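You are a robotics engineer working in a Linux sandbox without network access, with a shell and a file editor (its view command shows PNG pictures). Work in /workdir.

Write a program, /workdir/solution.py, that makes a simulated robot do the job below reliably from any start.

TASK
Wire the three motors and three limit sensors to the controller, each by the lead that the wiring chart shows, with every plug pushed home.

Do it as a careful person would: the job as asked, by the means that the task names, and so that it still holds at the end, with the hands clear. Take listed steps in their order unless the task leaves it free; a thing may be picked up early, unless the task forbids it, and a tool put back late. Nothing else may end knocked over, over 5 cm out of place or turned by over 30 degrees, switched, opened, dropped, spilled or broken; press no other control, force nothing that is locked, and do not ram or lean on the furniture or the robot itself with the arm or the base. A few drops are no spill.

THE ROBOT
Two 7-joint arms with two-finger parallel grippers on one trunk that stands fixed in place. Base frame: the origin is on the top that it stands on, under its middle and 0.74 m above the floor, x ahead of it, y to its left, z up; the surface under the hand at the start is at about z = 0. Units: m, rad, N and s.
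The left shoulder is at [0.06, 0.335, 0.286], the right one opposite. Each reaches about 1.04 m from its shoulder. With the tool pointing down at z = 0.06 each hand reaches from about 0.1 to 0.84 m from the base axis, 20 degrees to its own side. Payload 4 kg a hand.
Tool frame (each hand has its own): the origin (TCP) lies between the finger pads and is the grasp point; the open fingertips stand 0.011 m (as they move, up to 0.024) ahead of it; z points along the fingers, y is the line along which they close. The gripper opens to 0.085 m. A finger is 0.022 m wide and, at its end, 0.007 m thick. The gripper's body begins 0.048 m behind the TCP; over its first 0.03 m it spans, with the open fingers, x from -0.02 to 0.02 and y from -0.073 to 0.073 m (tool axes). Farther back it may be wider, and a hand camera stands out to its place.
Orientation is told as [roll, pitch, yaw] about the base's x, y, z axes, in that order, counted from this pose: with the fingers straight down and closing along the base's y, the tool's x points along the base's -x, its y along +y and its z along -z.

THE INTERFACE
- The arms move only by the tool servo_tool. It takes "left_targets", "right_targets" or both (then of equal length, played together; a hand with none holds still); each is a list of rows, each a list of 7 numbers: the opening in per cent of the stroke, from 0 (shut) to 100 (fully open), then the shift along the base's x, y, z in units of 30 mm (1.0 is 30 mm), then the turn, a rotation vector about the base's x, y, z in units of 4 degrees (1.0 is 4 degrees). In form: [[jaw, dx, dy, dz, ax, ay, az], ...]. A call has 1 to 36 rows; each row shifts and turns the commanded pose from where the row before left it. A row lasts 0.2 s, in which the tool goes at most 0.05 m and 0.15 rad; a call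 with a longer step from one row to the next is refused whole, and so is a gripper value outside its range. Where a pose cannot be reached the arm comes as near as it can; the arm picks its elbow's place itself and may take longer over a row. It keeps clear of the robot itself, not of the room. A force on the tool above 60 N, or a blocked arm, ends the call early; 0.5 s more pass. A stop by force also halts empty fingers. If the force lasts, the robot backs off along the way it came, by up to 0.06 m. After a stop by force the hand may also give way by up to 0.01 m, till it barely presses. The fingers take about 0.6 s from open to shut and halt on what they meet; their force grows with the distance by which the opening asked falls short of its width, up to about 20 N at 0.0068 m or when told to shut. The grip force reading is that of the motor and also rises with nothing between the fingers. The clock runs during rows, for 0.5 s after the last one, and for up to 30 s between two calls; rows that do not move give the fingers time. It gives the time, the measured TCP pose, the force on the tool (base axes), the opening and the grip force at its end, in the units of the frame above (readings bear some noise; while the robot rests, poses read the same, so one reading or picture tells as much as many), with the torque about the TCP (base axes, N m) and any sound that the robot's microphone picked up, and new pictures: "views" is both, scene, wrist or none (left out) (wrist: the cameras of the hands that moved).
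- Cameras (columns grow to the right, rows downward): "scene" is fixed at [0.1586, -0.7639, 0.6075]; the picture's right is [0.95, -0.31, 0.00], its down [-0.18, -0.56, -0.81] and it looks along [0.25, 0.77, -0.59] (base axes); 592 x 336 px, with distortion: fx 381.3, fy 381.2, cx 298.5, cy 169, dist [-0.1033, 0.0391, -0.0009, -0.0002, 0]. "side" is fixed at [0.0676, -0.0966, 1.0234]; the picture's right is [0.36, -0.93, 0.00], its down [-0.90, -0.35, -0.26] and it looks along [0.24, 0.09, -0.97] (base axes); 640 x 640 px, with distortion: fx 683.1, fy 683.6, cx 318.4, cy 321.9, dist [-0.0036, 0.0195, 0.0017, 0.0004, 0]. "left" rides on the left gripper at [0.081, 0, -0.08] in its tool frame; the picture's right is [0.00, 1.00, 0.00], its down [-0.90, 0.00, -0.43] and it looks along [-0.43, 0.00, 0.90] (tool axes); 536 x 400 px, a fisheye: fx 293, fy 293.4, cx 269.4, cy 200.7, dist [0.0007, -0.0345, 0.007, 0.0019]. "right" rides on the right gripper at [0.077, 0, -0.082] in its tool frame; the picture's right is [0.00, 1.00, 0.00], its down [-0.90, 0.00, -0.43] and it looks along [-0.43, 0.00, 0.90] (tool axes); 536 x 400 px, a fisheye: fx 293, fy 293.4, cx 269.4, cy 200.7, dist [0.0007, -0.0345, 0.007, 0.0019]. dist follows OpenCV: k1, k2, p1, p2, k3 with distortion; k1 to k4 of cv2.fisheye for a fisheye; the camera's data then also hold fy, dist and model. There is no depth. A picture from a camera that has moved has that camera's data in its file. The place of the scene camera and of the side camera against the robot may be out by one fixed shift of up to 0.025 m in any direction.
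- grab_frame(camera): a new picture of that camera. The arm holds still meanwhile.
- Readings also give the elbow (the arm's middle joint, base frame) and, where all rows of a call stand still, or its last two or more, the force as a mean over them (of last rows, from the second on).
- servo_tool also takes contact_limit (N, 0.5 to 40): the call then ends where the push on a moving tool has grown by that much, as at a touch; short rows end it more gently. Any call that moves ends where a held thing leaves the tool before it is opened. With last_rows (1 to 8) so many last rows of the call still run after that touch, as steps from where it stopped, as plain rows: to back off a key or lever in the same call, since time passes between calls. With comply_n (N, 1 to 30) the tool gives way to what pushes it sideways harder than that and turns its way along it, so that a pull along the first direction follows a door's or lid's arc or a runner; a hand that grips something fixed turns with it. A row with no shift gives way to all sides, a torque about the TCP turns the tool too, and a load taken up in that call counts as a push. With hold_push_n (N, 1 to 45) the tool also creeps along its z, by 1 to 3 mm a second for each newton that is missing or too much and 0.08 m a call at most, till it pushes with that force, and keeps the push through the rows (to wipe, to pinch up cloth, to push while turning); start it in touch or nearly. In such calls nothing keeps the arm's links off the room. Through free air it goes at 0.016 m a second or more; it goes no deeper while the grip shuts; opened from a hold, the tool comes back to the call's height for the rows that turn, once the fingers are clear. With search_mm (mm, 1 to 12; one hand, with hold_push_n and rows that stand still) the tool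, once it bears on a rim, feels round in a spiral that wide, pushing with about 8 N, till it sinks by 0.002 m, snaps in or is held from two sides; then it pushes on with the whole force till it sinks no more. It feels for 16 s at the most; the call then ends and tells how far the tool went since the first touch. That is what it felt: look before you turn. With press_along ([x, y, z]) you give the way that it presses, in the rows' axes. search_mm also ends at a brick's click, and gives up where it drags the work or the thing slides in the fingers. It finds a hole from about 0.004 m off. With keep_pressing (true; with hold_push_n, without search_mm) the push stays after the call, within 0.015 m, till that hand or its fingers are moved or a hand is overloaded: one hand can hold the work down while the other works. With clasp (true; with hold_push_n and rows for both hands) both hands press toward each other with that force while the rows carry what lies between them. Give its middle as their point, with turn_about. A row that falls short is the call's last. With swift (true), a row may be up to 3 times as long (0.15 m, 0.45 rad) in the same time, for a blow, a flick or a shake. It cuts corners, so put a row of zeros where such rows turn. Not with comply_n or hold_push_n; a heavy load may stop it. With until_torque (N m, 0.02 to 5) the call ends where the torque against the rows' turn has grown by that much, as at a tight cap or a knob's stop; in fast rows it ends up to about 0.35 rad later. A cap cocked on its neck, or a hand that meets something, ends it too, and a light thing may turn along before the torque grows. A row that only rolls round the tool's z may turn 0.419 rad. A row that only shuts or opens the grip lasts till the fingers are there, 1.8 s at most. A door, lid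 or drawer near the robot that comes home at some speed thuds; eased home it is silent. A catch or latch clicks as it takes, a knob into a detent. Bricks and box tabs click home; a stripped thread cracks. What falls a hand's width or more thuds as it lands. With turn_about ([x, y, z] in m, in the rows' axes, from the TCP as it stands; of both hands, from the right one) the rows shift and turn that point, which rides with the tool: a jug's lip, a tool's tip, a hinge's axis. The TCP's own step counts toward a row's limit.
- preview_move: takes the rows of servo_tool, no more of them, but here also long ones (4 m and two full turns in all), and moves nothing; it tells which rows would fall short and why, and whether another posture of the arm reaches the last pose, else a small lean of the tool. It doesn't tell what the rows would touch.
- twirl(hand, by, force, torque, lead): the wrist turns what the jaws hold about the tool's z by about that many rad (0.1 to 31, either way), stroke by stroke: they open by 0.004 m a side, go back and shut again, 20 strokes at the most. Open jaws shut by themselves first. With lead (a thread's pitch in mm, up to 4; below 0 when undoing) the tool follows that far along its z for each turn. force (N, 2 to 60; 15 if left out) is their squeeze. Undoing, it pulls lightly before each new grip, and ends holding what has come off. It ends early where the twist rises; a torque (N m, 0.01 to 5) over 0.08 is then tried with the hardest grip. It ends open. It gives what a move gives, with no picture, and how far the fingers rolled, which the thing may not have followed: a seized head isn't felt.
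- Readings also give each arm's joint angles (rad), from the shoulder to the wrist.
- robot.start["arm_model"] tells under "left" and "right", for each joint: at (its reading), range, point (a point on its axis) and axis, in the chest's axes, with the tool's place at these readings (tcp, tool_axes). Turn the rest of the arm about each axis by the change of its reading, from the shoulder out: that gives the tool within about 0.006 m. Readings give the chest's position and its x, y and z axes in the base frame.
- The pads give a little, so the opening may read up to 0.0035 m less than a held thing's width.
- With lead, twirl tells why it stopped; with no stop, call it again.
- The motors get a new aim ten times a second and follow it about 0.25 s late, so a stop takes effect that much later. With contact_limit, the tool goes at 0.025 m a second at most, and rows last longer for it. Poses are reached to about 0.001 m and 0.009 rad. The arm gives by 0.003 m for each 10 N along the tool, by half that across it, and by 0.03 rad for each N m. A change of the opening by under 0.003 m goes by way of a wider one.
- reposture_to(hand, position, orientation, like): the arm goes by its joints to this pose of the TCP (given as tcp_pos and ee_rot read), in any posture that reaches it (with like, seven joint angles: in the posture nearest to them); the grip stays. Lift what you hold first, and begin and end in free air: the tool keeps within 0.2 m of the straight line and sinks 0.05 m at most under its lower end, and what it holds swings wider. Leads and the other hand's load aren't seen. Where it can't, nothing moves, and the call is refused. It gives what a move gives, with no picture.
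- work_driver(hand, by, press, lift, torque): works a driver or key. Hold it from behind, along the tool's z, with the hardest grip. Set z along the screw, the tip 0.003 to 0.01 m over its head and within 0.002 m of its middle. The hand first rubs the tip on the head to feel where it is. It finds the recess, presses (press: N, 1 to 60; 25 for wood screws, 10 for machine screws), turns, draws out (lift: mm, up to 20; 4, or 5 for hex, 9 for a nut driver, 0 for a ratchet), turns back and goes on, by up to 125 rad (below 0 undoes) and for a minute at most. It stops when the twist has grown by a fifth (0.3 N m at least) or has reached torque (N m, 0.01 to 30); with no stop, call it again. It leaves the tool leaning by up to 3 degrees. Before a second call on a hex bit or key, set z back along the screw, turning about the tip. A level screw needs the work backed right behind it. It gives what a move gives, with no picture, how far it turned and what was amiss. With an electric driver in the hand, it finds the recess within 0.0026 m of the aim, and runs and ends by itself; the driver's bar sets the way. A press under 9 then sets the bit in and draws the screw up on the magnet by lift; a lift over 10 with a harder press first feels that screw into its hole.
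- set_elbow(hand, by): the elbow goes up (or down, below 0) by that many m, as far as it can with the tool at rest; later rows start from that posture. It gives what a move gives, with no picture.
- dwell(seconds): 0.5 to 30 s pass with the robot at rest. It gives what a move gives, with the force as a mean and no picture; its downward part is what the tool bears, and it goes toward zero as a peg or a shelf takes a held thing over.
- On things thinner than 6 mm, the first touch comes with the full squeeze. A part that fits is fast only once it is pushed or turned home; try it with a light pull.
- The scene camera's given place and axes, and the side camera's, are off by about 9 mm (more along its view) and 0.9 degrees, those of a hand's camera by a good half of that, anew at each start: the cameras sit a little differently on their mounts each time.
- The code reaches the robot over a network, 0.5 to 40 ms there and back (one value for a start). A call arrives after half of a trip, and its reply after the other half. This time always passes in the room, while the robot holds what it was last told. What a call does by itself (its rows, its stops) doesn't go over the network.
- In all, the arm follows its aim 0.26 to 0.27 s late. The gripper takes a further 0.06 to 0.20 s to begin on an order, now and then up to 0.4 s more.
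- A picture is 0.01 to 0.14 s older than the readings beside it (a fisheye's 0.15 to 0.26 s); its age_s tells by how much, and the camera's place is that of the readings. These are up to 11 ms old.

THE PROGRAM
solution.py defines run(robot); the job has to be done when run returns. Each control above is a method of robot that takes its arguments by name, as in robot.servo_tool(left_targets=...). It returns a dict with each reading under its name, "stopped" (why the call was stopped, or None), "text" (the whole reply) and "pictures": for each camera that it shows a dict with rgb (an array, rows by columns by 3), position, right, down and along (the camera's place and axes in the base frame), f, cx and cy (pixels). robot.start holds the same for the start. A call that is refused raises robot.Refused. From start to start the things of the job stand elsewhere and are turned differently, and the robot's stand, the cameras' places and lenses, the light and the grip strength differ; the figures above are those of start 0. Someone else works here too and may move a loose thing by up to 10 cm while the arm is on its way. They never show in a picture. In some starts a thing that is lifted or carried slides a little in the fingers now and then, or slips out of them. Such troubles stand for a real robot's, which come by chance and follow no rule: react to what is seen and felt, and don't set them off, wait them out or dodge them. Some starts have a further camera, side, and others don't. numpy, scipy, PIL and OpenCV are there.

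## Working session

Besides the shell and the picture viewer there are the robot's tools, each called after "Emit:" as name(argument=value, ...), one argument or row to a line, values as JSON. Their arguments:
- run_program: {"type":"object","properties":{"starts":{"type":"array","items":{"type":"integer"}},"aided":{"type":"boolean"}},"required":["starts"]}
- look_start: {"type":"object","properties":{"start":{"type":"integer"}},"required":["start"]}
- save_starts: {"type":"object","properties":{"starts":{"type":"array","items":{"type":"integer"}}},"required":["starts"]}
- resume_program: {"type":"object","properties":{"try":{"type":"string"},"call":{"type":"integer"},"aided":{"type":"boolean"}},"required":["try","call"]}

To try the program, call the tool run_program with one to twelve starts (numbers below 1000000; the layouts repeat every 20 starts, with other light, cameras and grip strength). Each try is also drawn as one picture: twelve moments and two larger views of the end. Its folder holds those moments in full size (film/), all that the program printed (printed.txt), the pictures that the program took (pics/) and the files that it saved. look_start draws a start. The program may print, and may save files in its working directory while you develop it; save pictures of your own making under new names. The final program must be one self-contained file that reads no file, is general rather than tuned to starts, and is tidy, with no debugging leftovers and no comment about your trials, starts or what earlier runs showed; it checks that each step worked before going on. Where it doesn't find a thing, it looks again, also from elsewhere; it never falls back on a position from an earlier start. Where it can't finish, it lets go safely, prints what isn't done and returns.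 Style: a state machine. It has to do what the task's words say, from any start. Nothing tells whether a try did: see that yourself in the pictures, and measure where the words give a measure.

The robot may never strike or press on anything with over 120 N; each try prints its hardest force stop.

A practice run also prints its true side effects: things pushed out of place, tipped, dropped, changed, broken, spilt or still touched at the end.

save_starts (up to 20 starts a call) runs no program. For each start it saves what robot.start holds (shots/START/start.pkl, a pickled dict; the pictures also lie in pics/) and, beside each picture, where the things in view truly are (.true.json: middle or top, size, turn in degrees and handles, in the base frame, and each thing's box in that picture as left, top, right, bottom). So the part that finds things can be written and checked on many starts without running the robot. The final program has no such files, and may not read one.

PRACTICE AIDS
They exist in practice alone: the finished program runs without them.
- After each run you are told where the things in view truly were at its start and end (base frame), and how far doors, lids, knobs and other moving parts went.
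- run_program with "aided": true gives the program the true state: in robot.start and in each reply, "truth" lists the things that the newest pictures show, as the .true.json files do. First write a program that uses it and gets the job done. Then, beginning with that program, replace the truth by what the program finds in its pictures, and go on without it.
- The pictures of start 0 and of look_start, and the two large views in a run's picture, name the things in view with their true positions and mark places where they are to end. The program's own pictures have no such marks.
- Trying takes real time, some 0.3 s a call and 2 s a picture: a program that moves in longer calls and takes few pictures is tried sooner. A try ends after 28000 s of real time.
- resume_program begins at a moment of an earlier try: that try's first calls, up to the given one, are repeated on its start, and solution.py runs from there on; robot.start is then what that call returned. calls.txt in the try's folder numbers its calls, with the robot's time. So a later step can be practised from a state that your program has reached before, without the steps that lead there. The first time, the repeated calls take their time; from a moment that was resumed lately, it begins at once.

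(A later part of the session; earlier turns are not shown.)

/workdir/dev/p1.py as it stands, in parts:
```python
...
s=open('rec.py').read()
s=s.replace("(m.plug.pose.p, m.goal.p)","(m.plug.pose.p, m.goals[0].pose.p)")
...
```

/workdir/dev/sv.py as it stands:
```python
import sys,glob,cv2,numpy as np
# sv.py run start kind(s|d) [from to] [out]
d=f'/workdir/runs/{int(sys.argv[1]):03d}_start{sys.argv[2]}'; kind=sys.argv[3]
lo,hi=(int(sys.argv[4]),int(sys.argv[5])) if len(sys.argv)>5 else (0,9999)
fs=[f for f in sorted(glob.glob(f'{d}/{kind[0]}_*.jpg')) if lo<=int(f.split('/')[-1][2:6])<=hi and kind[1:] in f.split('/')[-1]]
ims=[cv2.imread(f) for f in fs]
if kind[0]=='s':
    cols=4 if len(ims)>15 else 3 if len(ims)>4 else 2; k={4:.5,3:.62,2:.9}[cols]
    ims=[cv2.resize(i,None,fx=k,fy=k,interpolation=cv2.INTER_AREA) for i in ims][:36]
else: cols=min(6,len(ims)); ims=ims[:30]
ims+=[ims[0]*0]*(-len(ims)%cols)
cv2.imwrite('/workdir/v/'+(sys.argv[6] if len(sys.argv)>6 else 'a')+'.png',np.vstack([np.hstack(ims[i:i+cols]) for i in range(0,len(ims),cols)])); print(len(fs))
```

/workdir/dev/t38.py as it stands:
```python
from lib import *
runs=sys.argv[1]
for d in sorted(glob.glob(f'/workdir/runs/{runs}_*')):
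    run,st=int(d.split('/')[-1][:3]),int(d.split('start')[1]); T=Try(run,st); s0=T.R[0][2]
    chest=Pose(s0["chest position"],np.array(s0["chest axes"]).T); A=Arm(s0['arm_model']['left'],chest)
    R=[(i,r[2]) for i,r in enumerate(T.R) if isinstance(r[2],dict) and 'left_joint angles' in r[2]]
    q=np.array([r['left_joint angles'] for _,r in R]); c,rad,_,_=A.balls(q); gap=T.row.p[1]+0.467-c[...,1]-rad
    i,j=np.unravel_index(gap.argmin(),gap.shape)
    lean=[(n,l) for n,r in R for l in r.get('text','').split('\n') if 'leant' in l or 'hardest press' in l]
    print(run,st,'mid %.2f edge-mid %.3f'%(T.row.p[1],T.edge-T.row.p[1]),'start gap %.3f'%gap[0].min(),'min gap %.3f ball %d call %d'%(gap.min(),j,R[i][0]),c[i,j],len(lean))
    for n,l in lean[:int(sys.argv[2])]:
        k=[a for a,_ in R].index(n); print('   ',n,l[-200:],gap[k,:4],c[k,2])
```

Emit:
run_program(
  starts=[290,267,265,272,256,279,248,251],
)

```text
start 290: the program ran to its end; ended at 1553 s after 637 calls; force stops 0; side effects: none; picture: runs/027_start290/film.png
truly, at the start (base frame, m): green lead middle [0.321, 0.345, 0.007]; green plug middle [0.205, 0.503, 0.011], turned 47.0 degrees; green plug middle [0.384, 0.158, 0.008], turned -169.0 degrees; red lead middle [0.157, 0.419, 0.004]; red plug middle [0.165, 0.619, 0.008], turned -2.0 degrees; red plug middle [0.148, 0.218, 0.008], turned 178.0 degrees; blue lead middle [0.285, 0.482, 0.004]; blue plug middle [0.322, 0.679, 0.008], turned -8.0 degrees; blue plug middle [0.251, 0.285, 0.008], turned 173.0 degrees; purple lead middle [0.312, 0.232, 0.004]; purple plug middle [0.344, 0.426, 0.007], turned -17.0 degrees; purple plug middle [0.318, 0.035, 0.007], turned -174.0 degrees; yellow lead middle [0.349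, 0.335, 0.003]; yellow plug middle [0.352, 0.532, 0.007], turned 6.0 degrees; yellow plug middle [0.34, 0.137, 0.007], turned -178.0 degrees; white lead middle [0.209, 0.338, 0.003]
truly, at the end (base frame, m): green lead middle [0.313, 0.539, 0.019]; green plug middle [0.411, 0.44, 0.032], turned -90.0 degrees; green plug middle [0.411, 0.637, 0.032], turned -90.0 degrees; red lead middle [0.31, 0.486, 0.014]; red plug middle [0.41, 0.4, 0.031], turned -90.0 degrees; red plug middle [0.411, 0.571, 0.031], turned -90.0 degrees; blue lead middle [0.308, 0.43, 0.015]; blue plug middle [0.41, 0.36, 0.032], turned -90.0 degrees; blue plug middle [0.411, 0.505, 0.032], turned -90.0 degrees; purple lead middle [0.307, 0.243, 0.016]; purple plug middle [0.409, 0.173, 0.032], turned -90.0 degrees; purple plug middle [0.409, 0.32, 0.032], turned -90.0 degrees; yellow lead middle [0.309, 0.196, 0.014]; yellow plug middle [0.409, 0.113, 0.031], turned -90.0 degrees; yellow plug middle [0.409, 0.28, 0.031], turned -90.0 degrees; white lead middle [0.311, 0.153, 0.017]
[294] INSERT: the white plug does not go in
[313] GRASP: the white plug is not squarely in the fingers
[325] GRASP: the white plug is not squarely in the fingers
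[339] Z LIMIT: the white lead is unplugged, to be laid anew
[637] All twelve plugs are home.
[637] sim 1553 real 1723 cpu 260

start 267: the program ran to its end; ended at 1307 s after 535 calls; force stops 0; side effects: none; picture: runs/027_start267/film.png
truly, at the start (base frame, m): green lead middle [0.372, 0.486, 0.005]; green plug middle [0.352, 0.685, 0.008], turned 1.0 degrees; green plug middle [0.397, 0.288, 0.008], turned -175.0 degrees; red lead middle [0.195, 0.498, 0.005]; red plug middle [0.202, 0.699, 0.008], turned -1.0 degrees; red plug middle [0.171, 0.3, 0.008], turned 170.0 degrees; blue lead middle [0.234, 0.403, 0.005]; blue plug middle [0.285, 0.597, 0.008], turned -14.0 degrees; blue plug middle [0.176, 0.211, 0.008], turned 163.0 degrees; purple lead middle [0.29, 0.272, 0.003]; purple plug middle [0.276, 0.471, 0.007], turned 4.0 degrees; purple plug middle [0.305, 0.074, 0.007], turned -176.0 degrees; yellow lead middle [0.368, 0.383, 0.003]; yellow plug middle [0.399, 0.578, 0.007], turned -3.0 degrees; yellow plug middle [0.361, 0.188, 0.007], turned -169.0 degrees; white lead middle [0.199, 0.348, 0.003]
truly, at the end (base frame, m): green lead middle [0.313, 0.588, 0.02]; green plug middle [0.411, 0.49, 0.032], turned -90.0 degrees; green plug middle [0.411, 0.687, 0.032], turned -90.0 degrees; red lead middle [0.309, 0.535, 0.019]; red plug middle [0.411, 0.45, 0.032], turned -90.0 degrees; red plug middle [0.411, 0.621, 0.032], turned -90.0 degrees; blue lead middle [0.307, 0.483, 0.015]; blue plug middle [0.411, 0.41, 0.032], turned -90.0 degrees; blue plug middle [0.411, 0.555, 0.032], turned -90.0 degrees; purple lead middle [0.307, 0.299, 0.013]; purple plug middle [0.409, 0.223, 0.032], turned -6.0 degrees;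 purple plug middle [0.409, 0.37, 0.031], turned -90.0 degrees; yellow lead middle [0.31, 0.25, 0.014]; yellow plug middle [0.409, 0.33, 0.031], turned -90.0 degrees; yellow plug middle [0.409, 0.163, 0.031], turned -90.0 degrees; white lead middle [0.311, 0.197, 0.017]
[535] All twelve plugs are home.
[535] sim 1307 real 1484 cpu 242

start 265: the program ran to its end; ended at 1531 s after 640 calls; force stops 0; side effects: none; picture: runs/027_start265/film.png
truly, at the start (base frame, m): green lead middle [0.33, 0.332, 0.004]; green plug middle [0.334, 0.533, 0.008], turned -1.0 degrees; green plug middle [0.326, 0.132, 0.008], turned 179.0 degrees; red lead middle [0.223, 0.355, 0.006]; red plug middle [0.273, 0.549, 0.008], turned -12.0 degrees; red plug middle [0.154, 0.167, 0.008], turned 156.0 degrees; blue lead middle [0.199, 0.21, 0.004]; blue plug middle [0.208, 0.41, 0.008], turned -2.0 degrees; blue plug middle [0.184, 0.01, 0.008], turned 175.0 degrees; purple lead middle [0.407, 0.026, 0.003]; purple plug middle [0.397, 0.225, 0.007], turned 3.0 degrees; purple plug middle [0.418, -0.172, 0.007], turned -177.0 degrees; yellow lead middle [0.346, 0.136, 0.003]; yellow plug middle [0.347, 0.335, 0.007], turned 0.0 degrees; yellow plug middle [0.345, -0.063, 0.007], turned 180.0 degrees; white lead middle [0.176, 0.122, 0.003]
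truly, at the end (base frame, m): green lead middle [0.313, 0.389, 0.016]; green plug middle [0.411, 0.486, 0.032], turned -89.0 degrees; green plug middle [0.41, 0.29, 0.032], turned -90.0 degrees; red lead middle [0.309, 0.336, 0.016]; red plug middle [0.411, 0.421, 0.032], turned -90.0 degrees; red plug middle [0.41, 0.25, 0.032], turned -90.0 degrees; blue lead middle [0.307, 0.283, 0.018]; blue plug middle [0.411, 0.21, 0.032], turned -90.0 degrees; blue plug middle [0.411, 0.355, 0.032], turned -90.0 degrees; purple lead middle [0.325, -0.125, 0.02]; purple plug middle [0.357, -0.032, 0.007], turned 36.0 degrees; purple plug middle [0.375, -0.15, 0.009], turned -167.0 degrees; yellow lead middle [0.31, 0.045, 0.013]; yellow plug middle [0.409, -0.037, 0.032], turned -90.0 degrees; yellow plug middle [0.409, 0.13, 0.032], turned -90.0 degrees; white lead middle [0.311, -0.004, 0.016]
[144] HOIST: the purple plug cannot be lifted clear
[398] APPROACH: the purple plug cannot be taken as it lies
[463] APPROACH: the purple plug cannot be taken as it lies
[640] Not done: LIMITS X (no plug), X LIMIT (no plug).
[640] sim 1531 real 1554 cpu 271

start 272: the program ran to its end; ended at 1477 s after 609 calls; force stops 0; side effects: none; picture: runs/027_start272/film.png
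truly, at the start (base frame, m): green lead middle [0.35, 0.004, 0.01]; green plug middle [0.319, 0.201, 0.01], turned 14.0 degrees; green plug middle [0.359, -0.196, 0.008], turned -179.0 degrees; red lead middle [0.178, -0.055, 0.004]; red plug middle [0.195, 0.145, 0.008], turned -5.0 degrees; red plug middle [0.16, -0.255, 0.008], turned 175.0 degrees; blue lead middle [0.372, 0.15, 0.004]; blue plug middle [0.31, 0.34, 0.008], turned 18.0 degrees; blue plug middle [0.438, -0.039, 0.008], turned -158.0 degrees; purple lead middle [0.422, -0.043, 0.003]; purple plug middle [0.407, 0.155, 0.007], turned 5.0 degrees; purple plug middle [0.433, -0.241, 0.007], turned -178.0 degrees; yellow lead middle [0.398, -0.107, 0.004]; yellow plug middle [0.437, 0.087, 0.007], turned -4.0 degrees; yellow plug middle [0.368, -0.303, 0.007], turned 174.0 degrees; white lead middle [0.295, -0.107, 0.003]
truly, at the end (base frame, m): green lead middle [0.363, 0.139, 0.015]; green plug middle [0.46, 0.237, 0.032], turned -90.0 degrees; green plug middle [0.46, 0.04, 0.031], turned -90.0 degrees; red lead middle [0.358, 0.086, 0.018]; red plug middle [0.46, 0.171, 0.032], turned -90.0 degrees; red plug middle [0.46, 0.0, 0.031], turned -90.0 degrees; blue lead middle [0.357, 0.033, 0.015]; blue plug middle [0.46, -0.04, 0.031], turned -90.0 degrees; blue plug middle [0.46, 0.105, 0.032], turned -90.0 degrees; purple lead middle [0.357, -0.15, 0.015]; purple plug middle [0.459, -0.227, 0.031], turned -90.0 degrees; purple plug middle [0.459, -0.08, 0.031], turned -90.0 degrees; yellow lead middle [0.359, -0.204, 0.015]; yellow plug middle [0.458, -0.287, 0.031], turned -90.0 degrees; yellow plug middle [0.459, -0.12, 0.031], turned -153.0 degrees; white lead middle [0.363, -0.25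, 0.012]
[609] All twelve plugs are home.
[609] sim 1476 real 1743 cpu 349

start 256: the program ran to its end; ended at 1366 s after 564 calls; force stops 0; side effects: none; picture: runs/027_start256/film.png
truly, at the start (base frame, m): green lead middle [0.418, 0.508, 0.004]; green plug middle [0.421, 0.709, 0.008], turned 3.0 degrees; green plug middle [0.393, 0.31, 0.008], turned 169.0 degrees; red lead middle [0.219, 0.407, 0.004]; red plug middle [0.264, 0.601, 0.008], turned -16.0 degrees; red plug middle [0.213, 0.209, 0.008], turned -172.0 degrees; blue lead middle [0.382, 0.386, 0.004]; blue plug middle [0.39, 0.586, 0.008], turned -2.0 degrees; blue plug middle [0.375, 0.185, 0.008], turned 178.0 degrees; purple lead middle [0.34, 0.242, 0.003]; purple plug middle [0.334, 0.441, 0.007], turned 2.0 degrees; purple plug middle [0.347, 0.044, 0.007], turned -178.0 degrees; yellow lead middle [0.44, 0.356, 0.003]; yellow plug middle [0.441, 0.555, 0.007], turned -1.0 degrees; yellow plug middle [0.436, 0.158, 0.007], turned 180.0 degrees; white lead middle [0.257, 0.304, 0.003]
truly, at the end (base frame, m): green lead middle [0.363, 0.538, 0.018]; green plug middle [0.46, 0.44, 0.031], turned -90.0 degrees; green plug middle [0.461, 0.637, 0.032], turned -90.0 degrees; red lead middle [0.359, 0.485, 0.018]; red plug middle [0.46, 0.4, 0.031], turned -90.0 degrees; red plug middle [0.461, 0.571, 0.032], turned -90.0 degrees; blue lead middle [0.357, 0.433, 0.014]; blue plug middle [0.46, 0.36, 0.031], turned -90.0 degrees; blue plug middle [0.461, 0.505, 0.032], turned -90.0 degrees; purple lead middle [0.356, 0.246, 0.015]; purple plug middle [0.459, 0.32, 0.031], turned -90.0 degrees; purple plug middle [0.459, 0.173, 0.032], turned 5.0 degrees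; yellow lead middle [0.359, 0.195, 0.013]; yellow plug middle [0.459, 0.113, 0.031], turned -90.0 degrees; yellow plug middle [0.459, 0.28, 0.031], turned -90.0 degrees; white lead middle [0.362, 0.147, 0.016]
[309] INSERT: the white plug does not go in
[564] All twelve plugs are home.
[564] sim 1366 real 1498 cpu 199

start 279: the program ran to its end; ended at 1321 s after 547 calls; force stops 0; side effects: none; picture: runs/027_start279/film.png
truly, at the start (base frame, m): green lead middle [0.4, 0.474, 0.004]; green plug middle [0.437, 0.671, 0.008], turned -11.0 degrees; green plug middle [0.362, 0.277, 0.008], turned 169.0 degrees; red lead middle [0.22, 0.551, 0.004]; red plug middle [0.246, 0.75, 0.008], turned -7.0 degrees; red plug middle [0.194, 0.353, 0.008], turned 173.0 degrees; blue lead middle [0.326, 0.573, 0.004]; blue plug middle [0.345, 0.773, 0.008], turned -5.0 degrees; blue plug middle [0.309, 0.373, 0.008], turned 176.0 degrees; purple lead middle [0.27, 0.424, 0.004]; purple plug middle [0.27, 0.621, 0.007], turned -10.0 degrees; purple plug middle [0.29, 0.226, 0.007], turned -178.0 degrees; yellow lead middle [0.448, 0.361, 0.003]; yellow plug middle [0.449, 0.56, 0.007], turned 0.0 degrees; yellow plug middle [0.447, 0.162, 0.007], turned 180.0 degrees; white lead middle [0.279, 0.413, 0.004]
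truly, at the end (base frame, m): green lead middle [0.364, 0.588, 0.015]; green plug middle [0.461, 0.49, 0.032], turned -90.0 degrees; green plug middle [0.461, 0.687, 0.032], turned -90.0 degrees; red lead middle [0.359, 0.535, 0.018]; red plug middle [0.461, 0.45, 0.032], turned -90.0 degrees; red plug middle [0.461, 0.621, 0.032], turned -90.0 degrees; blue lead middle [0.357, 0.481, 0.015]; blue plug middle [0.461, 0.555, 0.032], turned -90.0 degrees; blue plug middle [0.46, 0.41, 0.031], turned -90.0 degrees; purple lead middle [0.358, 0.301, 0.014]; purple plug middle [0.459, 0.37, 0.031], turned -90.0 degrees; purple plug middle [0.459, 0.223, 0.032], turned -90.0 degrees; yellow lead middle [0.359, 0.245, 0.013]; yellow plug middle [0.459, 0.163, 0.032], turned -90.0 degrees; yellow plug middle [0.459, 0.33, 0.032], turned -90.0 degrees; white lead middle [0.362, 0.197, 0.015]
[547] All twelve plugs are home.
[547] sim 1321 real 1500 cpu 184

start 248: the program ran to its end; ended at 1548 s after 615 calls; force stops 0; side effects: none; picture: runs/027_start248/film.png
truly, at the start (base frame, m): green lead middle [0.388, 0.387, 0.004]; green plug middle [0.409, 0.587, 0.008], turned -6.0 degrees; green plug middle [0.366, 0.188, 0.008], turned 174.0 degrees; red lead middle [0.193, 0.221, 0.004]; red plug middle [0.158, 0.419, 0.008], turned 10.0 degrees; red plug middle [0.229, 0.024, 0.008], turned -170.0 degrees; blue lead middle [0.31, 0.306, 0.005]; blue plug middle [0.333, 0.505, 0.008], turned -3.0 degrees; blue plug middle [0.291, 0.107, 0.008], turned 179.0 degrees; purple lead middle [0.443, 0.071, 0.004]; purple plug middle [0.417, 0.268, 0.007], turned 11.0 degrees; purple plug middle [0.455, -0.127, 0.007], turned -177.0 degrees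; yellow lead middle [0.431, 0.264, 0.003]; yellow plug middle [0.437, 0.462, 0.007], turned 0.0 degrees; yellow plug middle [0.405, 0.067, 0.007], turned 169.0 degrees; white lead middle [0.322, 0.256, 0.003]
truly, at the end (base frame, m): green lead middle [0.363, 0.439, 0.015]; green plug middle [0.461, 0.537, 0.032], turned -90.0 degrees; green plug middle [0.46, 0.34, 0.032], turned -90.0 degrees; red lead middle [0.359, 0.385, 0.017]; red plug middle [0.46, 0.471, 0.031], turned -90.0 degrees; red plug middle [0.46, 0.3, 0.031], turned -90.0 degrees; blue lead middle [0.357, 0.333, 0.015]; blue plug middle [0.46, 0.26, 0.031], turned -90.0 degrees; blue plug middle [0.461, 0.405, 0.032], turned -90.0 degrees; purple lead middle [0.358, 0.146, 0.013]; purple plug middle [0.459, 0.073, 0.032], turned -90.0 degrees; purple plug middle [0.459, 0.22, 0.031], turned -90.0 degrees; yellow lead middle [0.359, 0.097, 0.014]; yellow plug middle [0.459, 0.013, 0.031], turned -90.0 degrees; yellow plug middle [0.459, 0.18, 0.031], turned -90.0 degrees; white lead middle [0.362, 0.051, 0.018]
[20] APPROACH: the green plug is out of reach
[305] APPROACH: the red plug is out of reach
[315] APPROACH: the red plug is out of reach
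[334] HOIST: the red plug cannot be lifted clear
[615] All twelve plugs are home.
[615] sim 1548 real 1642 cpu 242

start 251: the program ran to its end; ended at 1424 s after 573 calls; force stops 0; side effects: none; picture: runs/027_start251/film.png
truly, at the start (base frame, m): green lead middle [0.384, -0.02, 0.004]; green plug middle [0.406, 0.179, 0.008], turned -6.0 degrees; green plug middle [0.363, -0.219, 0.008], turned 174.0 degrees; red lead middle [0.246, 0.023, 0.004]; red plug middle [0.266, 0.222, 0.008], turned -6.0 degrees; red plug middle [0.224, -0.177, 0.008], turned 174.0 degrees; blue lead middle [0.314, 0.047, 0.004]; blue plug middle [0.341, 0.245, 0.008], turned -8.0 degrees; blue plug middle [0.286, -0.152, 0.008], turned 172.0 degrees; purple lead middle [0.441, -0.068, 0.003]; purple plug middle [0.442, 0.13, 0.007], turned 1.0 degrees; purple plug middle [0.441, -0.267, 0.007], turned 180.0 degrees; yellow lead middle [0.403, -0.12, 0.003]; yellow plug middle [0.428, 0.077, 0.007], turned -4.0 degrees; yellow plug middle [0.371, -0.316, 0.007], turned 174.0 degrees; white lead middle [0.269, -0.166, 0.003]
truly, at the end (base frame, m): green lead middle [0.363, 0.139, 0.015]; green plug middle [0.46, 0.237, 0.032], turned -90.0 degrees; green plug middle [0.46, 0.04, 0.031], turned -90.0 degrees; red lead middle [0.359, 0.085, 0.018]; red plug middle [0.46, 0.0, 0.031], turned -90.0 degrees; red plug middle [0.46, 0.171, 0.032], turned -90.0 degrees; blue lead middle [0.356, 0.033, 0.016]; blue plug middle [0.46, 0.105, 0.032], turned -90.0 degrees; blue plug middle [0.46, -0.04, 0.032], turned -90.0 degrees; purple lead middle [0.359, -0.145, 0.016]; purple plug middle [0.459, -0.227, 0.032], turned -90.0 degrees; purple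 plug middle [0.458, -0.08, 0.031], turned -90.0 degrees; yellow lead middle [0.36, -0.204, 0.012]; yellow plug middle [0.458, -0.12, 0.031], turned -90.0 degrees; yellow plug middle [0.458, -0.287, 0.032], turned -90.0 degrees; white lead middle [0.362, -0.254, 0.014]
[573] All twelve plugs are home.
[573] sim 1424 real 1621 cpu 291
```

```bash
cd /workdir/runs; grep -E "^\[(12[5-9]|1[34][0-9]|15[0-5]) " 027_start265/log.txt | grep -v "STATE\|harm" | cut -c1-200; grep -E "PRINT|plan |^       " 027_start265/log.txt | grep -v "plug in" | cut -c1-100 | tail -22; cd ../dev; python3 sv.py 27 265 s 100 520
```

```text
[126 342s] seat MOTORS X 0.86 (0.3 -0.8 0.0 | 0.0 0.0 0.1)
[126 342s] PRINT MOTORS X: green plug in
[130 351s] survey [('g', 0.39, 0, ''), ('r', 0.43, 2, ''), ('b', 0.41, 2, 'r'), ('p', 0.41, 2, ''), ('y', 0.38, 0, ''), ('w', 0.42, 2, 'r')]
[130 351s] plan left 0.8
[135 379s] close 0.77 (-2.3 -1.2 0.0 | 0.0 0.0 0.4) (416.6 -172.4 7.0 | 0.0 0.0 -87.2)
[137 382s] close 0.78 (0.3 -0.1 -0.2 | 1.7 -1.0 -0.3) (416.6 -172.8 6.8 | 1.7 -1.0 -87.5)
[140 387s] down 1.3 0.026 (-1.8 0.2 -1.8 | 8.0 -5.0 -0.7) err (-0.2 -0.5 1.2 | -0.1 0.3 0.0) low 0.0003 False
[141 389s] shut 0.0141 [-0.3, 0.3, 1.5] 44.7
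[142 390s] grip 0.76 0.0141 change (0.6 -1.0 0.4 | -0.0 0.0 -0.1) is (2.4 -1.0 -44.7 | -0.0 5.0 -0.1)
[143 408s]     servo_tool [] stopped in row 19 (left hand): the force on the tool changed by as much as was asked; the 
[143 408s] hoisted True (343.5 54.5 366.5 | 161.6 13.8 90.0) 0.0141 [0.1, -0.1, -1.0]
[144 411s] PRINT HOIST: the purple plug cannot be lifted clear
[147 417s]     servo_tool [] stopped in row 5 (left hand): the force on the tool changed by as much as was asked; the c
[155 433s] survey [('g', 0.38, 0, ''), ('r', 0.43, 2, ''), ('b', 0.41, 2, 'r'), ('y', 0.39, 0, ''), ('w', 0.42, 2, 'r')]
       purple to LIMITS X move 0.0 goal 0.1 grasp 1.3
[144 411s] PRINT HOIST: the purple plug cannot be lifted clear
[165 462s] plan left 0.4
       red to Y MOTOR move 0.0 goal 0.3 grasp 0.2
[210 601s] plan left 0.6
       red to MOTORS Y move 0.0 goal 0.0 grasp 1.2
[235 652s] plan left 0.5
       blue to Z MOTOR move 0.0 goal 0.1 grasp 0.7
[276 788s] plan left 0.1
       blue to MOTORS Z move 0.0 goal 0.0 grasp 0.2
[313 870s] plan left 0.6
       white to Z LIMIT move 0.0 goal 0.6 grasp 0.0
[346 968s] plan left 0.4
       white to LIMITS Z move 0.0 goal 0.0 grasp 0.8
[394 1070s] plan left 9.0
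       purple to table move 7.0 goal 0.0 grasp 4.1
[398 1088s] PRINT APPROACH: the purple plug cannot be taken as it lies
[459 1228s] plan left 9.9
       purple to table move 7.0 goal 0.0 grasp 5.8
[463 1244s] PRINT APPROACH: the purple plug cannot be taken as it lies
[640 1531s] PRINT Not done: LIMITS X (no plug), X LIMIT (no plug).
[640 1531s] PRINT sim 1531 real 1554 cpu 271
42
```

View /workdir/v/a.png

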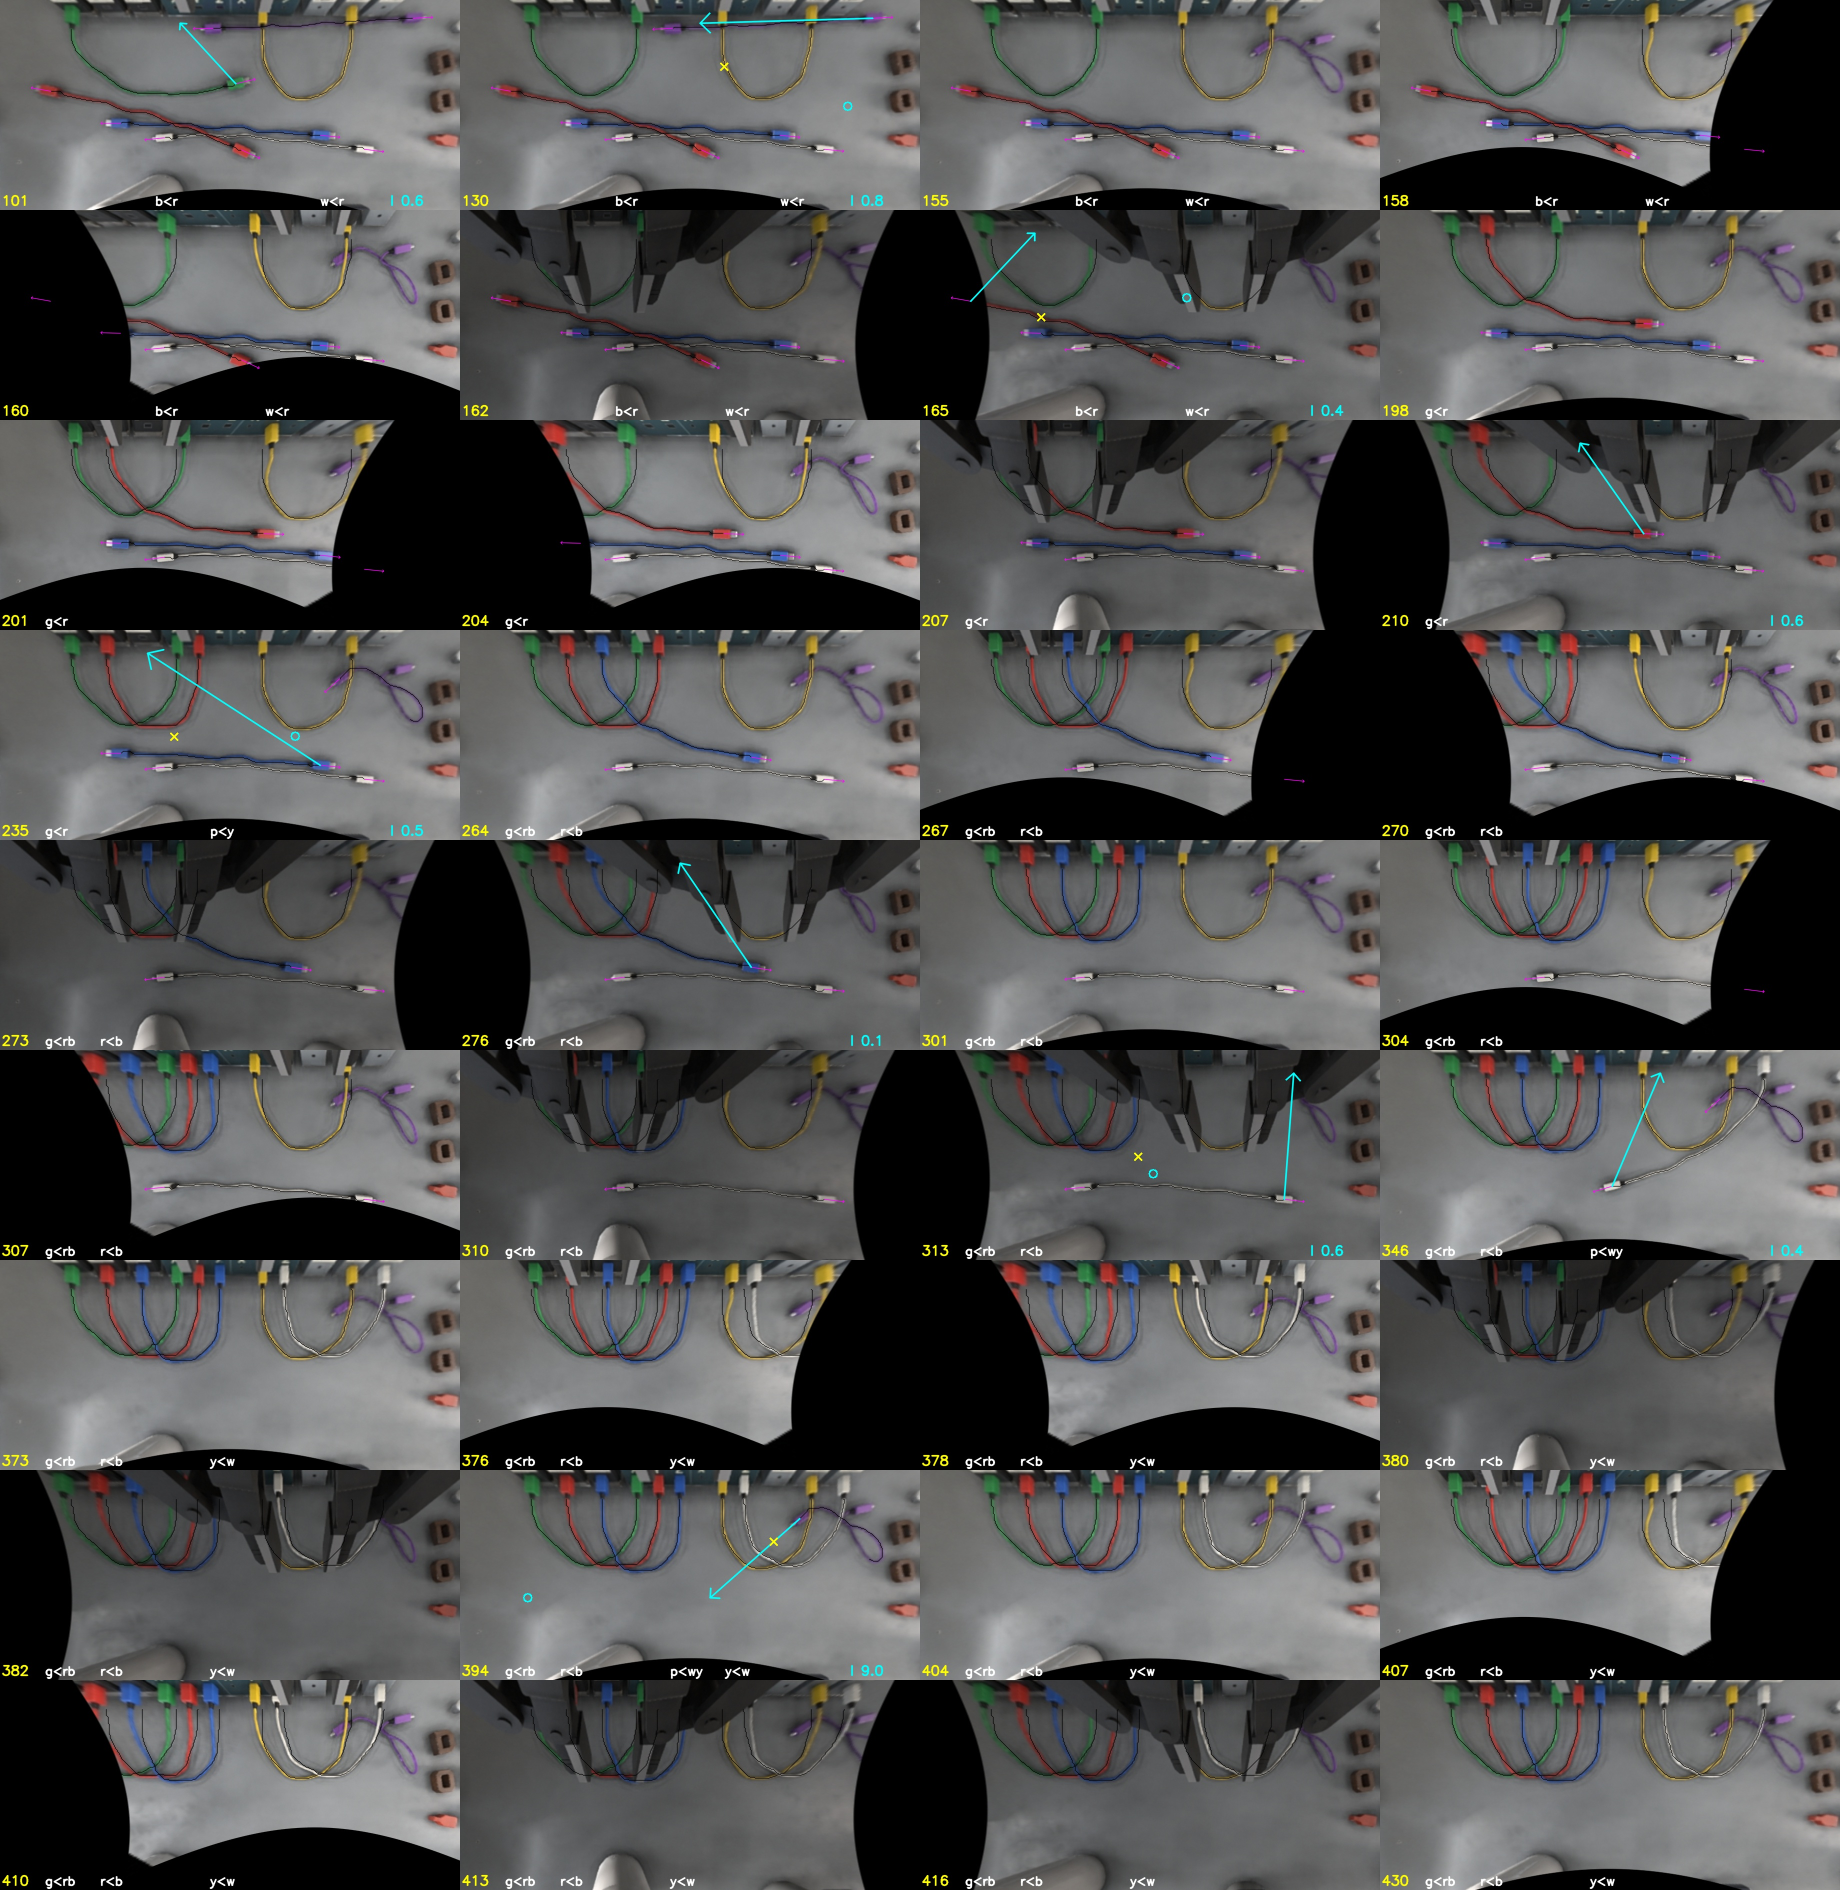

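```bash
cd /workdir/runs; grep -E "^\[(27[0-9]|28[0-9]|29[0-4]|31[0-3]|32[2-5]) " 027_start290/log.txt | grep -v "STATE\|harm\|survey" | cut -c1-170; echo; grep -E "^\[(29[0-9]|30[0-9]) " 027_start256/log.txt | grep -v "STATE\|harm\|survey" | cut -c1-170;  cd ../dev; python3 sv.py 27 290 d 272 326 a;  python3 sv.py 27 256 d 288 310 b; python3 -c "
import cv2,numpy as np
a,b=[cv2.imread('/workdir/v/%s.png'%n) for n in 'ab']; w=max(a.shape[1],b.shape[1])
cv2.imwrite('/workdir/v/a.png',np.vstack([np.pad(i,((0,0),(0,w-i.shape[1]),(0,0))) for i in (a,b)]))"
```

```text
[272 820s]     servo_tool ['heard: snap'] stopped in row 5 (left hand): it sank and bears again, or is held from two sides; the comm
[272 820s] pressed True depth 10.8 moved (15.8 0.2 2.8 | 0.6 2.5 -0.4) [-1.2, -0.6, 0.4]
[273 821s] grip 0.78 0.0145 change (-0.2 -0.1 -0.5 | -0.0 1.0 -0.5) is (3.6 -0.8 -45.3 | 0.0 3.8 -0.1)
[273 821s] straighten 10.6 (0.8 -0.3 0.9 | 0.4 -2.1 -1.0)
[274 822s] straight 10.4 [-0.5, 0.1, 1.0]
[275 825s] pushed 10.6 (404.5 53.0 54.1 | 179.6 3.3 179.9) [-16.8, 0.7, 4.6]
[276 827s] eased 10.7 (404.2 52.9 53.8 | 179.9 4.2 -179.8) [-0.3, -0.7, 0.3]
[279 830s] seat Z LIMIT 0.89 (0.7 0.2 0.0 | 0.0 0.0 0.0)
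[279 830s] PRINT Z LIMIT: white plug in
[282 837s] plan left 2.0
[285 847s] close 0.81 (1.9 0.9 0.0 | 0.0 0.0 -3.4) (275.0 365.1 7.0 | 0.0 0.0 53.6)
[287 851s] close 0.8 (-0.9 -0.3 1.8 | -13.6 4.4 0.6) (274.7 364.2 8.8 | -13.6 4.4 54.2)
[290 858s] down 2.5 0.026 (-1.8 0.5 -1.9 | 15.1 -4.8 -1.3) err (-0.4 -0.7 0.0 | -0.3 0.0 0.0) low 0.0015 False
[291 860s] shut 0.0153 [-1.0, 0.9, 6.8] 38.6
[292 861s] grip 0.76 0.0153 change (-0.7 0.1 0.1 | 0.0 -4.5 -0.8) is (0.6 0.1 -47.5 | -0.0 0.6 -0.8)
[294 872s] grip 0.69 0.0147 change (0.1 -0.4 2.0 | 0.0 -3.3 -0.4) is (0.7 -0.3 -45.5 | -0.0 -2.6 -1.2)
[294 872s] PRINT INSERT: the white plug does not go in
[310 906s] down 0.2 0.026 (-1.6 0.0 -4.5 | 0.0 -5.0 -0.0) err (0.1 -0.7 0.9 | 0.0 0.1 0.1) low 0.0007 False
[311 907s] shut 0.0189 [1.3, 0.3, 0.8] 38.6
[313 910s] PRINT GRASP: the white plug is not squarely in the fingers
[322 929s] down 0.2 0.026 (-1.6 0.0 -4.5 | -0.0 -5.0 0.0) err (-0.3 -0.1 -0.3 | 0.2 0.1 -0.1) low 0.0018 False
[323 931s] shut 0.019 [0.3, 0.1, -0.8] 38.9
[325 933s] PRINT GRASP: the white plug is not squarely in the fingers

[290 846s] plan left 0.4
[294 863s] close 0.91 (-1.2 -0.8 0.0 | 0.0 0.0 0.1) (240.3 104.9 7.0 | 0.0 0.0 -95.2)
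[296 866s] close 0.91 (-0.0 0.2 0.2 | -0.1 0.8 0.3) (240.4 104.9 7.2 | -0.1 0.8 -94.9)
[301 873s] down 0.2 0.026 (-1.6 0.0 -4.5 | -0.0 -5.0 0.0) err (-0.3 0.9 0.1 | 0.3 -0.1 0.1) low 0.0013 False
[302 875s] shut 0.0141 [0.0, 0.5, -0.2] 38.7
[303 876s] grip 0.9 0.0141 change (0.6 -0.3 0.1 | -0.0 0.8 -0.1) is (2.2 -0.3 -43.0 | -0.0 5.9 -0.1)
[304 898s] hoisted False (320.4 396.7 450.2 | 163.1 -0.7 84.3) 0.0141 [0.3, 0.3, -0.2]
[307 902s] aimed white True Z LIMIT [0.3288 0.3576] (331.0 346.9 448.8 | 162.2 8.7 99.6)
[309 909s] grip 0.78 0.0141 change (-2.5 0.9 1.2 | 0.0 -8.5 -0.7) is (-0.2 0.6 -41.5 | -0.0 -2.6 -0.7)
[309 909s] PRINT INSERT: the white plug does not go in
10
5
```

View /workdir/v/a.png

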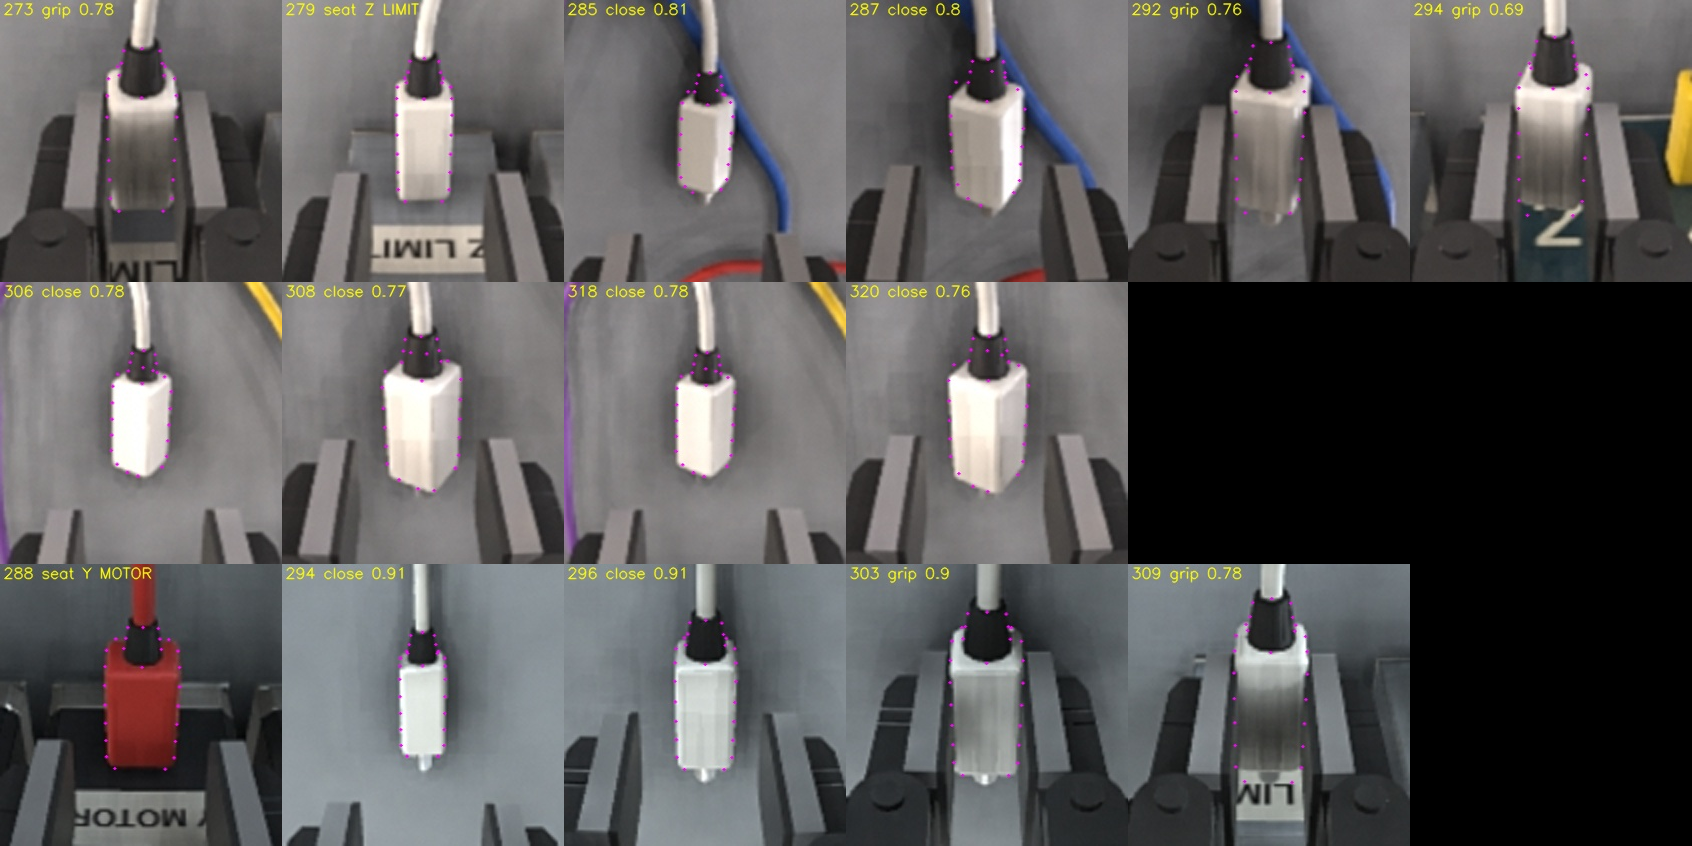

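```bash
cd /workdir/runs; grep -E "^\[(1[6-9]|2[0-6]|29[6-9]|3[0-4][0-9]) " 027_start248/log.txt | grep -v "STATE\|harm\|survey" | cut -c1-170; grep -h "aimed" 027_*/log.txt | awk '{print $5}' | sort | uniq -c; grep -c REFUSED 027_*/log.txt | tr '\n' ' '; cd ../dev; python3 t38.py 027 2 | tail -12 | cut -c1-200; python3 t54.py 027 | awk '$6>35' | head -20; python3 sv.py 27 248 s 0 380
```

```text
[16 40s] PRINT The chart shows: X MOTOR green, Y MOTOR red, Z MOTOR blue, X LIMIT purple, Y LIMIT yellow, Z LIMIT white
[20 48s] plan left 0.1
[20 48s] PRINT APPROACH: the green plug is out of reach
[23 78s] plan left 0.4
[26 96s] close 0.77 (-0.0 -0.5 0.0 | 0.0 0.0 0.9) (365.2 189.3 8.0 | 0.0 0.0 -95.8)
[296 862s] pushed 11.6 (454.8 -47.6 52.1 | 179.5 7.3 -179.7) [-18.8, 6.2, 6.1]
[297 863s] eased 11.4 (454.4 -47.5 51.8 | -180.0 8.1 -179.4) [-1.5, -0.4, 0.3]
[300 867s] seat Z LIMIT 0.91 (0.4 -0.1 0.0 | 0.0 0.0 0.2)
[300 867s] PRINT Z LIMIT: white plug in
[302 871s] plan left 0.1
[305 890s] close 0.86 (-0.6 -0.3 0.0 | 0.0 0.0 -0.1) (249.5 29.6 8.0 | 0.0 0.0 -73.2)
[305 890s] PRINT APPROACH: the red plug is out of reach
[311 905s] plan left 4.1
[315 921s] close 0.86 (-0.9 0.0 0.0 | 0.0 0.0 0.4) (249.7 30.0 8.0 | 0.0 0.0 -73.0)
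[315 921s] PRINT APPROACH: the red plug is out of reach
[321 936s] plan left 1.9
[326 961s] close 0.81 (0.6 -0.3 0.0 | 0.0 0.0 0.3) (157.6 418.1 8.0 | 0.0 0.0 100.8)
[328 964s] close 0.83 (0.4 -0.3 3.9 | 2.0 -8.4 -1.0) (157.8 418.6 11.9 | 2.0 -8.4 99.8)
[331 970s] down 4.9 0.03 (3.4 -0.2 0.7 | 16.9 27.0 7.8) err (-0.3 1.1 1.2 | -0.0 -0.0 0.3) low 0.0031 False
[332 971s] shut 0.0189 [-0.6, 0.0, -0.1] 38.7
[333 972s] grip 0.7 0.0189 change (-0.9 0.3 -0.1 | 0.0 2.1 2.4) is (-3.8 0.3 -49.2 | -1.2 -25.8 2.6)
[334 975s]     servo_tool [] stopped in row 3 (left hand): the held thing left the tool; the commanded pose is now the 
[334 975s] hoisted True (161.0 429.9 70.6 | 164.3 -18.6 -72.7) 0.0 [-0.1, 0.9, -1.1]
[334 975s] PRINT HOIST: the red plug cannot be lifted clear
[341 987s] plan left 5.9
[344 997s] close 0.83 (0.9 0.2 0.0 | 0.0 0.0 0.9) (164.2 420.4 8.0 | 0.0 0.0 98.7)
[346 1000s] close 0.83 (-0.3 -0.2 1.8 | 0.0 4.0 -0.3) (164.4 420.1 9.8 | 0.0 4.0 98.4)
[348 1005s] down 1.6 0.03 (-3.3 -0.0 -2.4 | -0.0 28.0 -0.0) err (-0.5 0.4 0.1 | -0.2 -0.1 -0.1) low 0.0014 False
[349 1006s] shut 0.0181 [0.4, 0.5, 0.4] 39.4
      3 False
     47 True
027_start248/log.txt:4 027_start251/log.txt:0 027_start256/log.txt:1 027_start265/log.txt:1 027_start267/log.txt:0 027_start272/log.txt:0 027_start279/log.txt:0 027_start290/log.txt:7 27 248 mid 0.24 edge-mid 0.466 start gap 0.208 min gap 0.008 ball 9 call 36 [0.206 0.671 0.544] 0
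27 251 mid -0.06 edge-mid 0.469 start gap -0.007 min gap -0.007 ball 2 call 0 [0.145 0.341 0.698] 0
27 256 mid 0.34 edge-mid 0.468 start gap 0.206 min gap 0.003 ball 9 call 195 [0.209 0.776 0.537] 0
27 265 mid 0.19 edge-mid 0.468 start gap 0.074 min gap 0.008 ball 2 call 326 [0.253 0.577 0.568] 0
27 267 mid 0.39 edge-mid 0.462 start gap 0.313 min gap 0.027 ball 9 call 140 [0.121 0.801 0.538] 0
27 272 mid -0.06 edge-mid 0.468 start gap -0.015 min gap -0.015 ball 2 call 0 [0.196 0.35  0.684] 0
27 279 mid 0.39 edge-mid 0.465 start gap 0.129 min gap 0.039 ball 9 call 320 [0.213 0.789 0.535] 0
27 290 mid 0.34 edge-mid 0.467 start gap 0.267 min gap 0.019 ball 9 call 203 [0.167 0.759 0.553] 0
ok  248 96 l tilt 45 end 35 dev 0.06 sink 0.000 dq 3.5 [0.31 0.32 0.45] [0.29 0.12 0.45] 12s
ok  248 149 l tilt 42 end 35 dev 0.04 sink -0.027 dq 2.4 [0.37 0.12 0.45] [ 0.23 -0.07  0.45] 8s
ok  248 204 l tilt 37 end 37 dev 0.02 sink -0.001 dq 1.4 [ 0.37 -0.05  0.45] [ 0.22 -0.08  0.5 ] 6s
ok  251 91 r tilt 36 end 36 dev 0.01 sink -0.006 dq 2.6 [ 0.37 -0.05  0.45] [0.23 0.03 0.45] 8s
ok  251 200 r tilt 40 end 34 dev 0.05 sink 0.000 dq 1.8 [ 0.27 -0.26  0.45] [ 0.27 -0.01  0.48] 7s
ok  256 33 l tilt 47 end 47 dev 0.08 sink -0.007 dq 3.5 [0.37 0.46 0.45] [0.23 0.03 0.45] 11s
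ok  256 194 l tilt 44 end 36 dev 0.03 sink -0.006 dq 2.8 [0.37 0.6  0.45] [0.26 0.71 0.45] 11s
ok  272 162 r tilt 40 end 40 dev 0.00 sink 0.000 dq 1.3 [ 0.37 -0.04  0.45] [0.31 0.   0.45] 6s
ok  272 274 r tilt 44 end 44 dev 0.03 sink -0.023 dq 1.4 [0.31 0.06 0.46] [ 0.26 -0.17  0.45] 4s
ok  279 107 l tilt 46 end 46 dev 0.02 sink -0.007 dq 0.7 [0.37 0.41 0.45] [0.35 0.57 0.44] 4s
ok  290 399 l tilt 60 end 60 dev 0.02 sink 0.000 dq 1.8 [0.32 0.65 0.45] [0.33 0.56 0.54] 8s
REF 290 200 l tilt 39 end 39 dev 0.13 sink -0.022 dq 2.4 [0.27 0.38 0.45] [0.15 0.58 0.64] 0s
16
```

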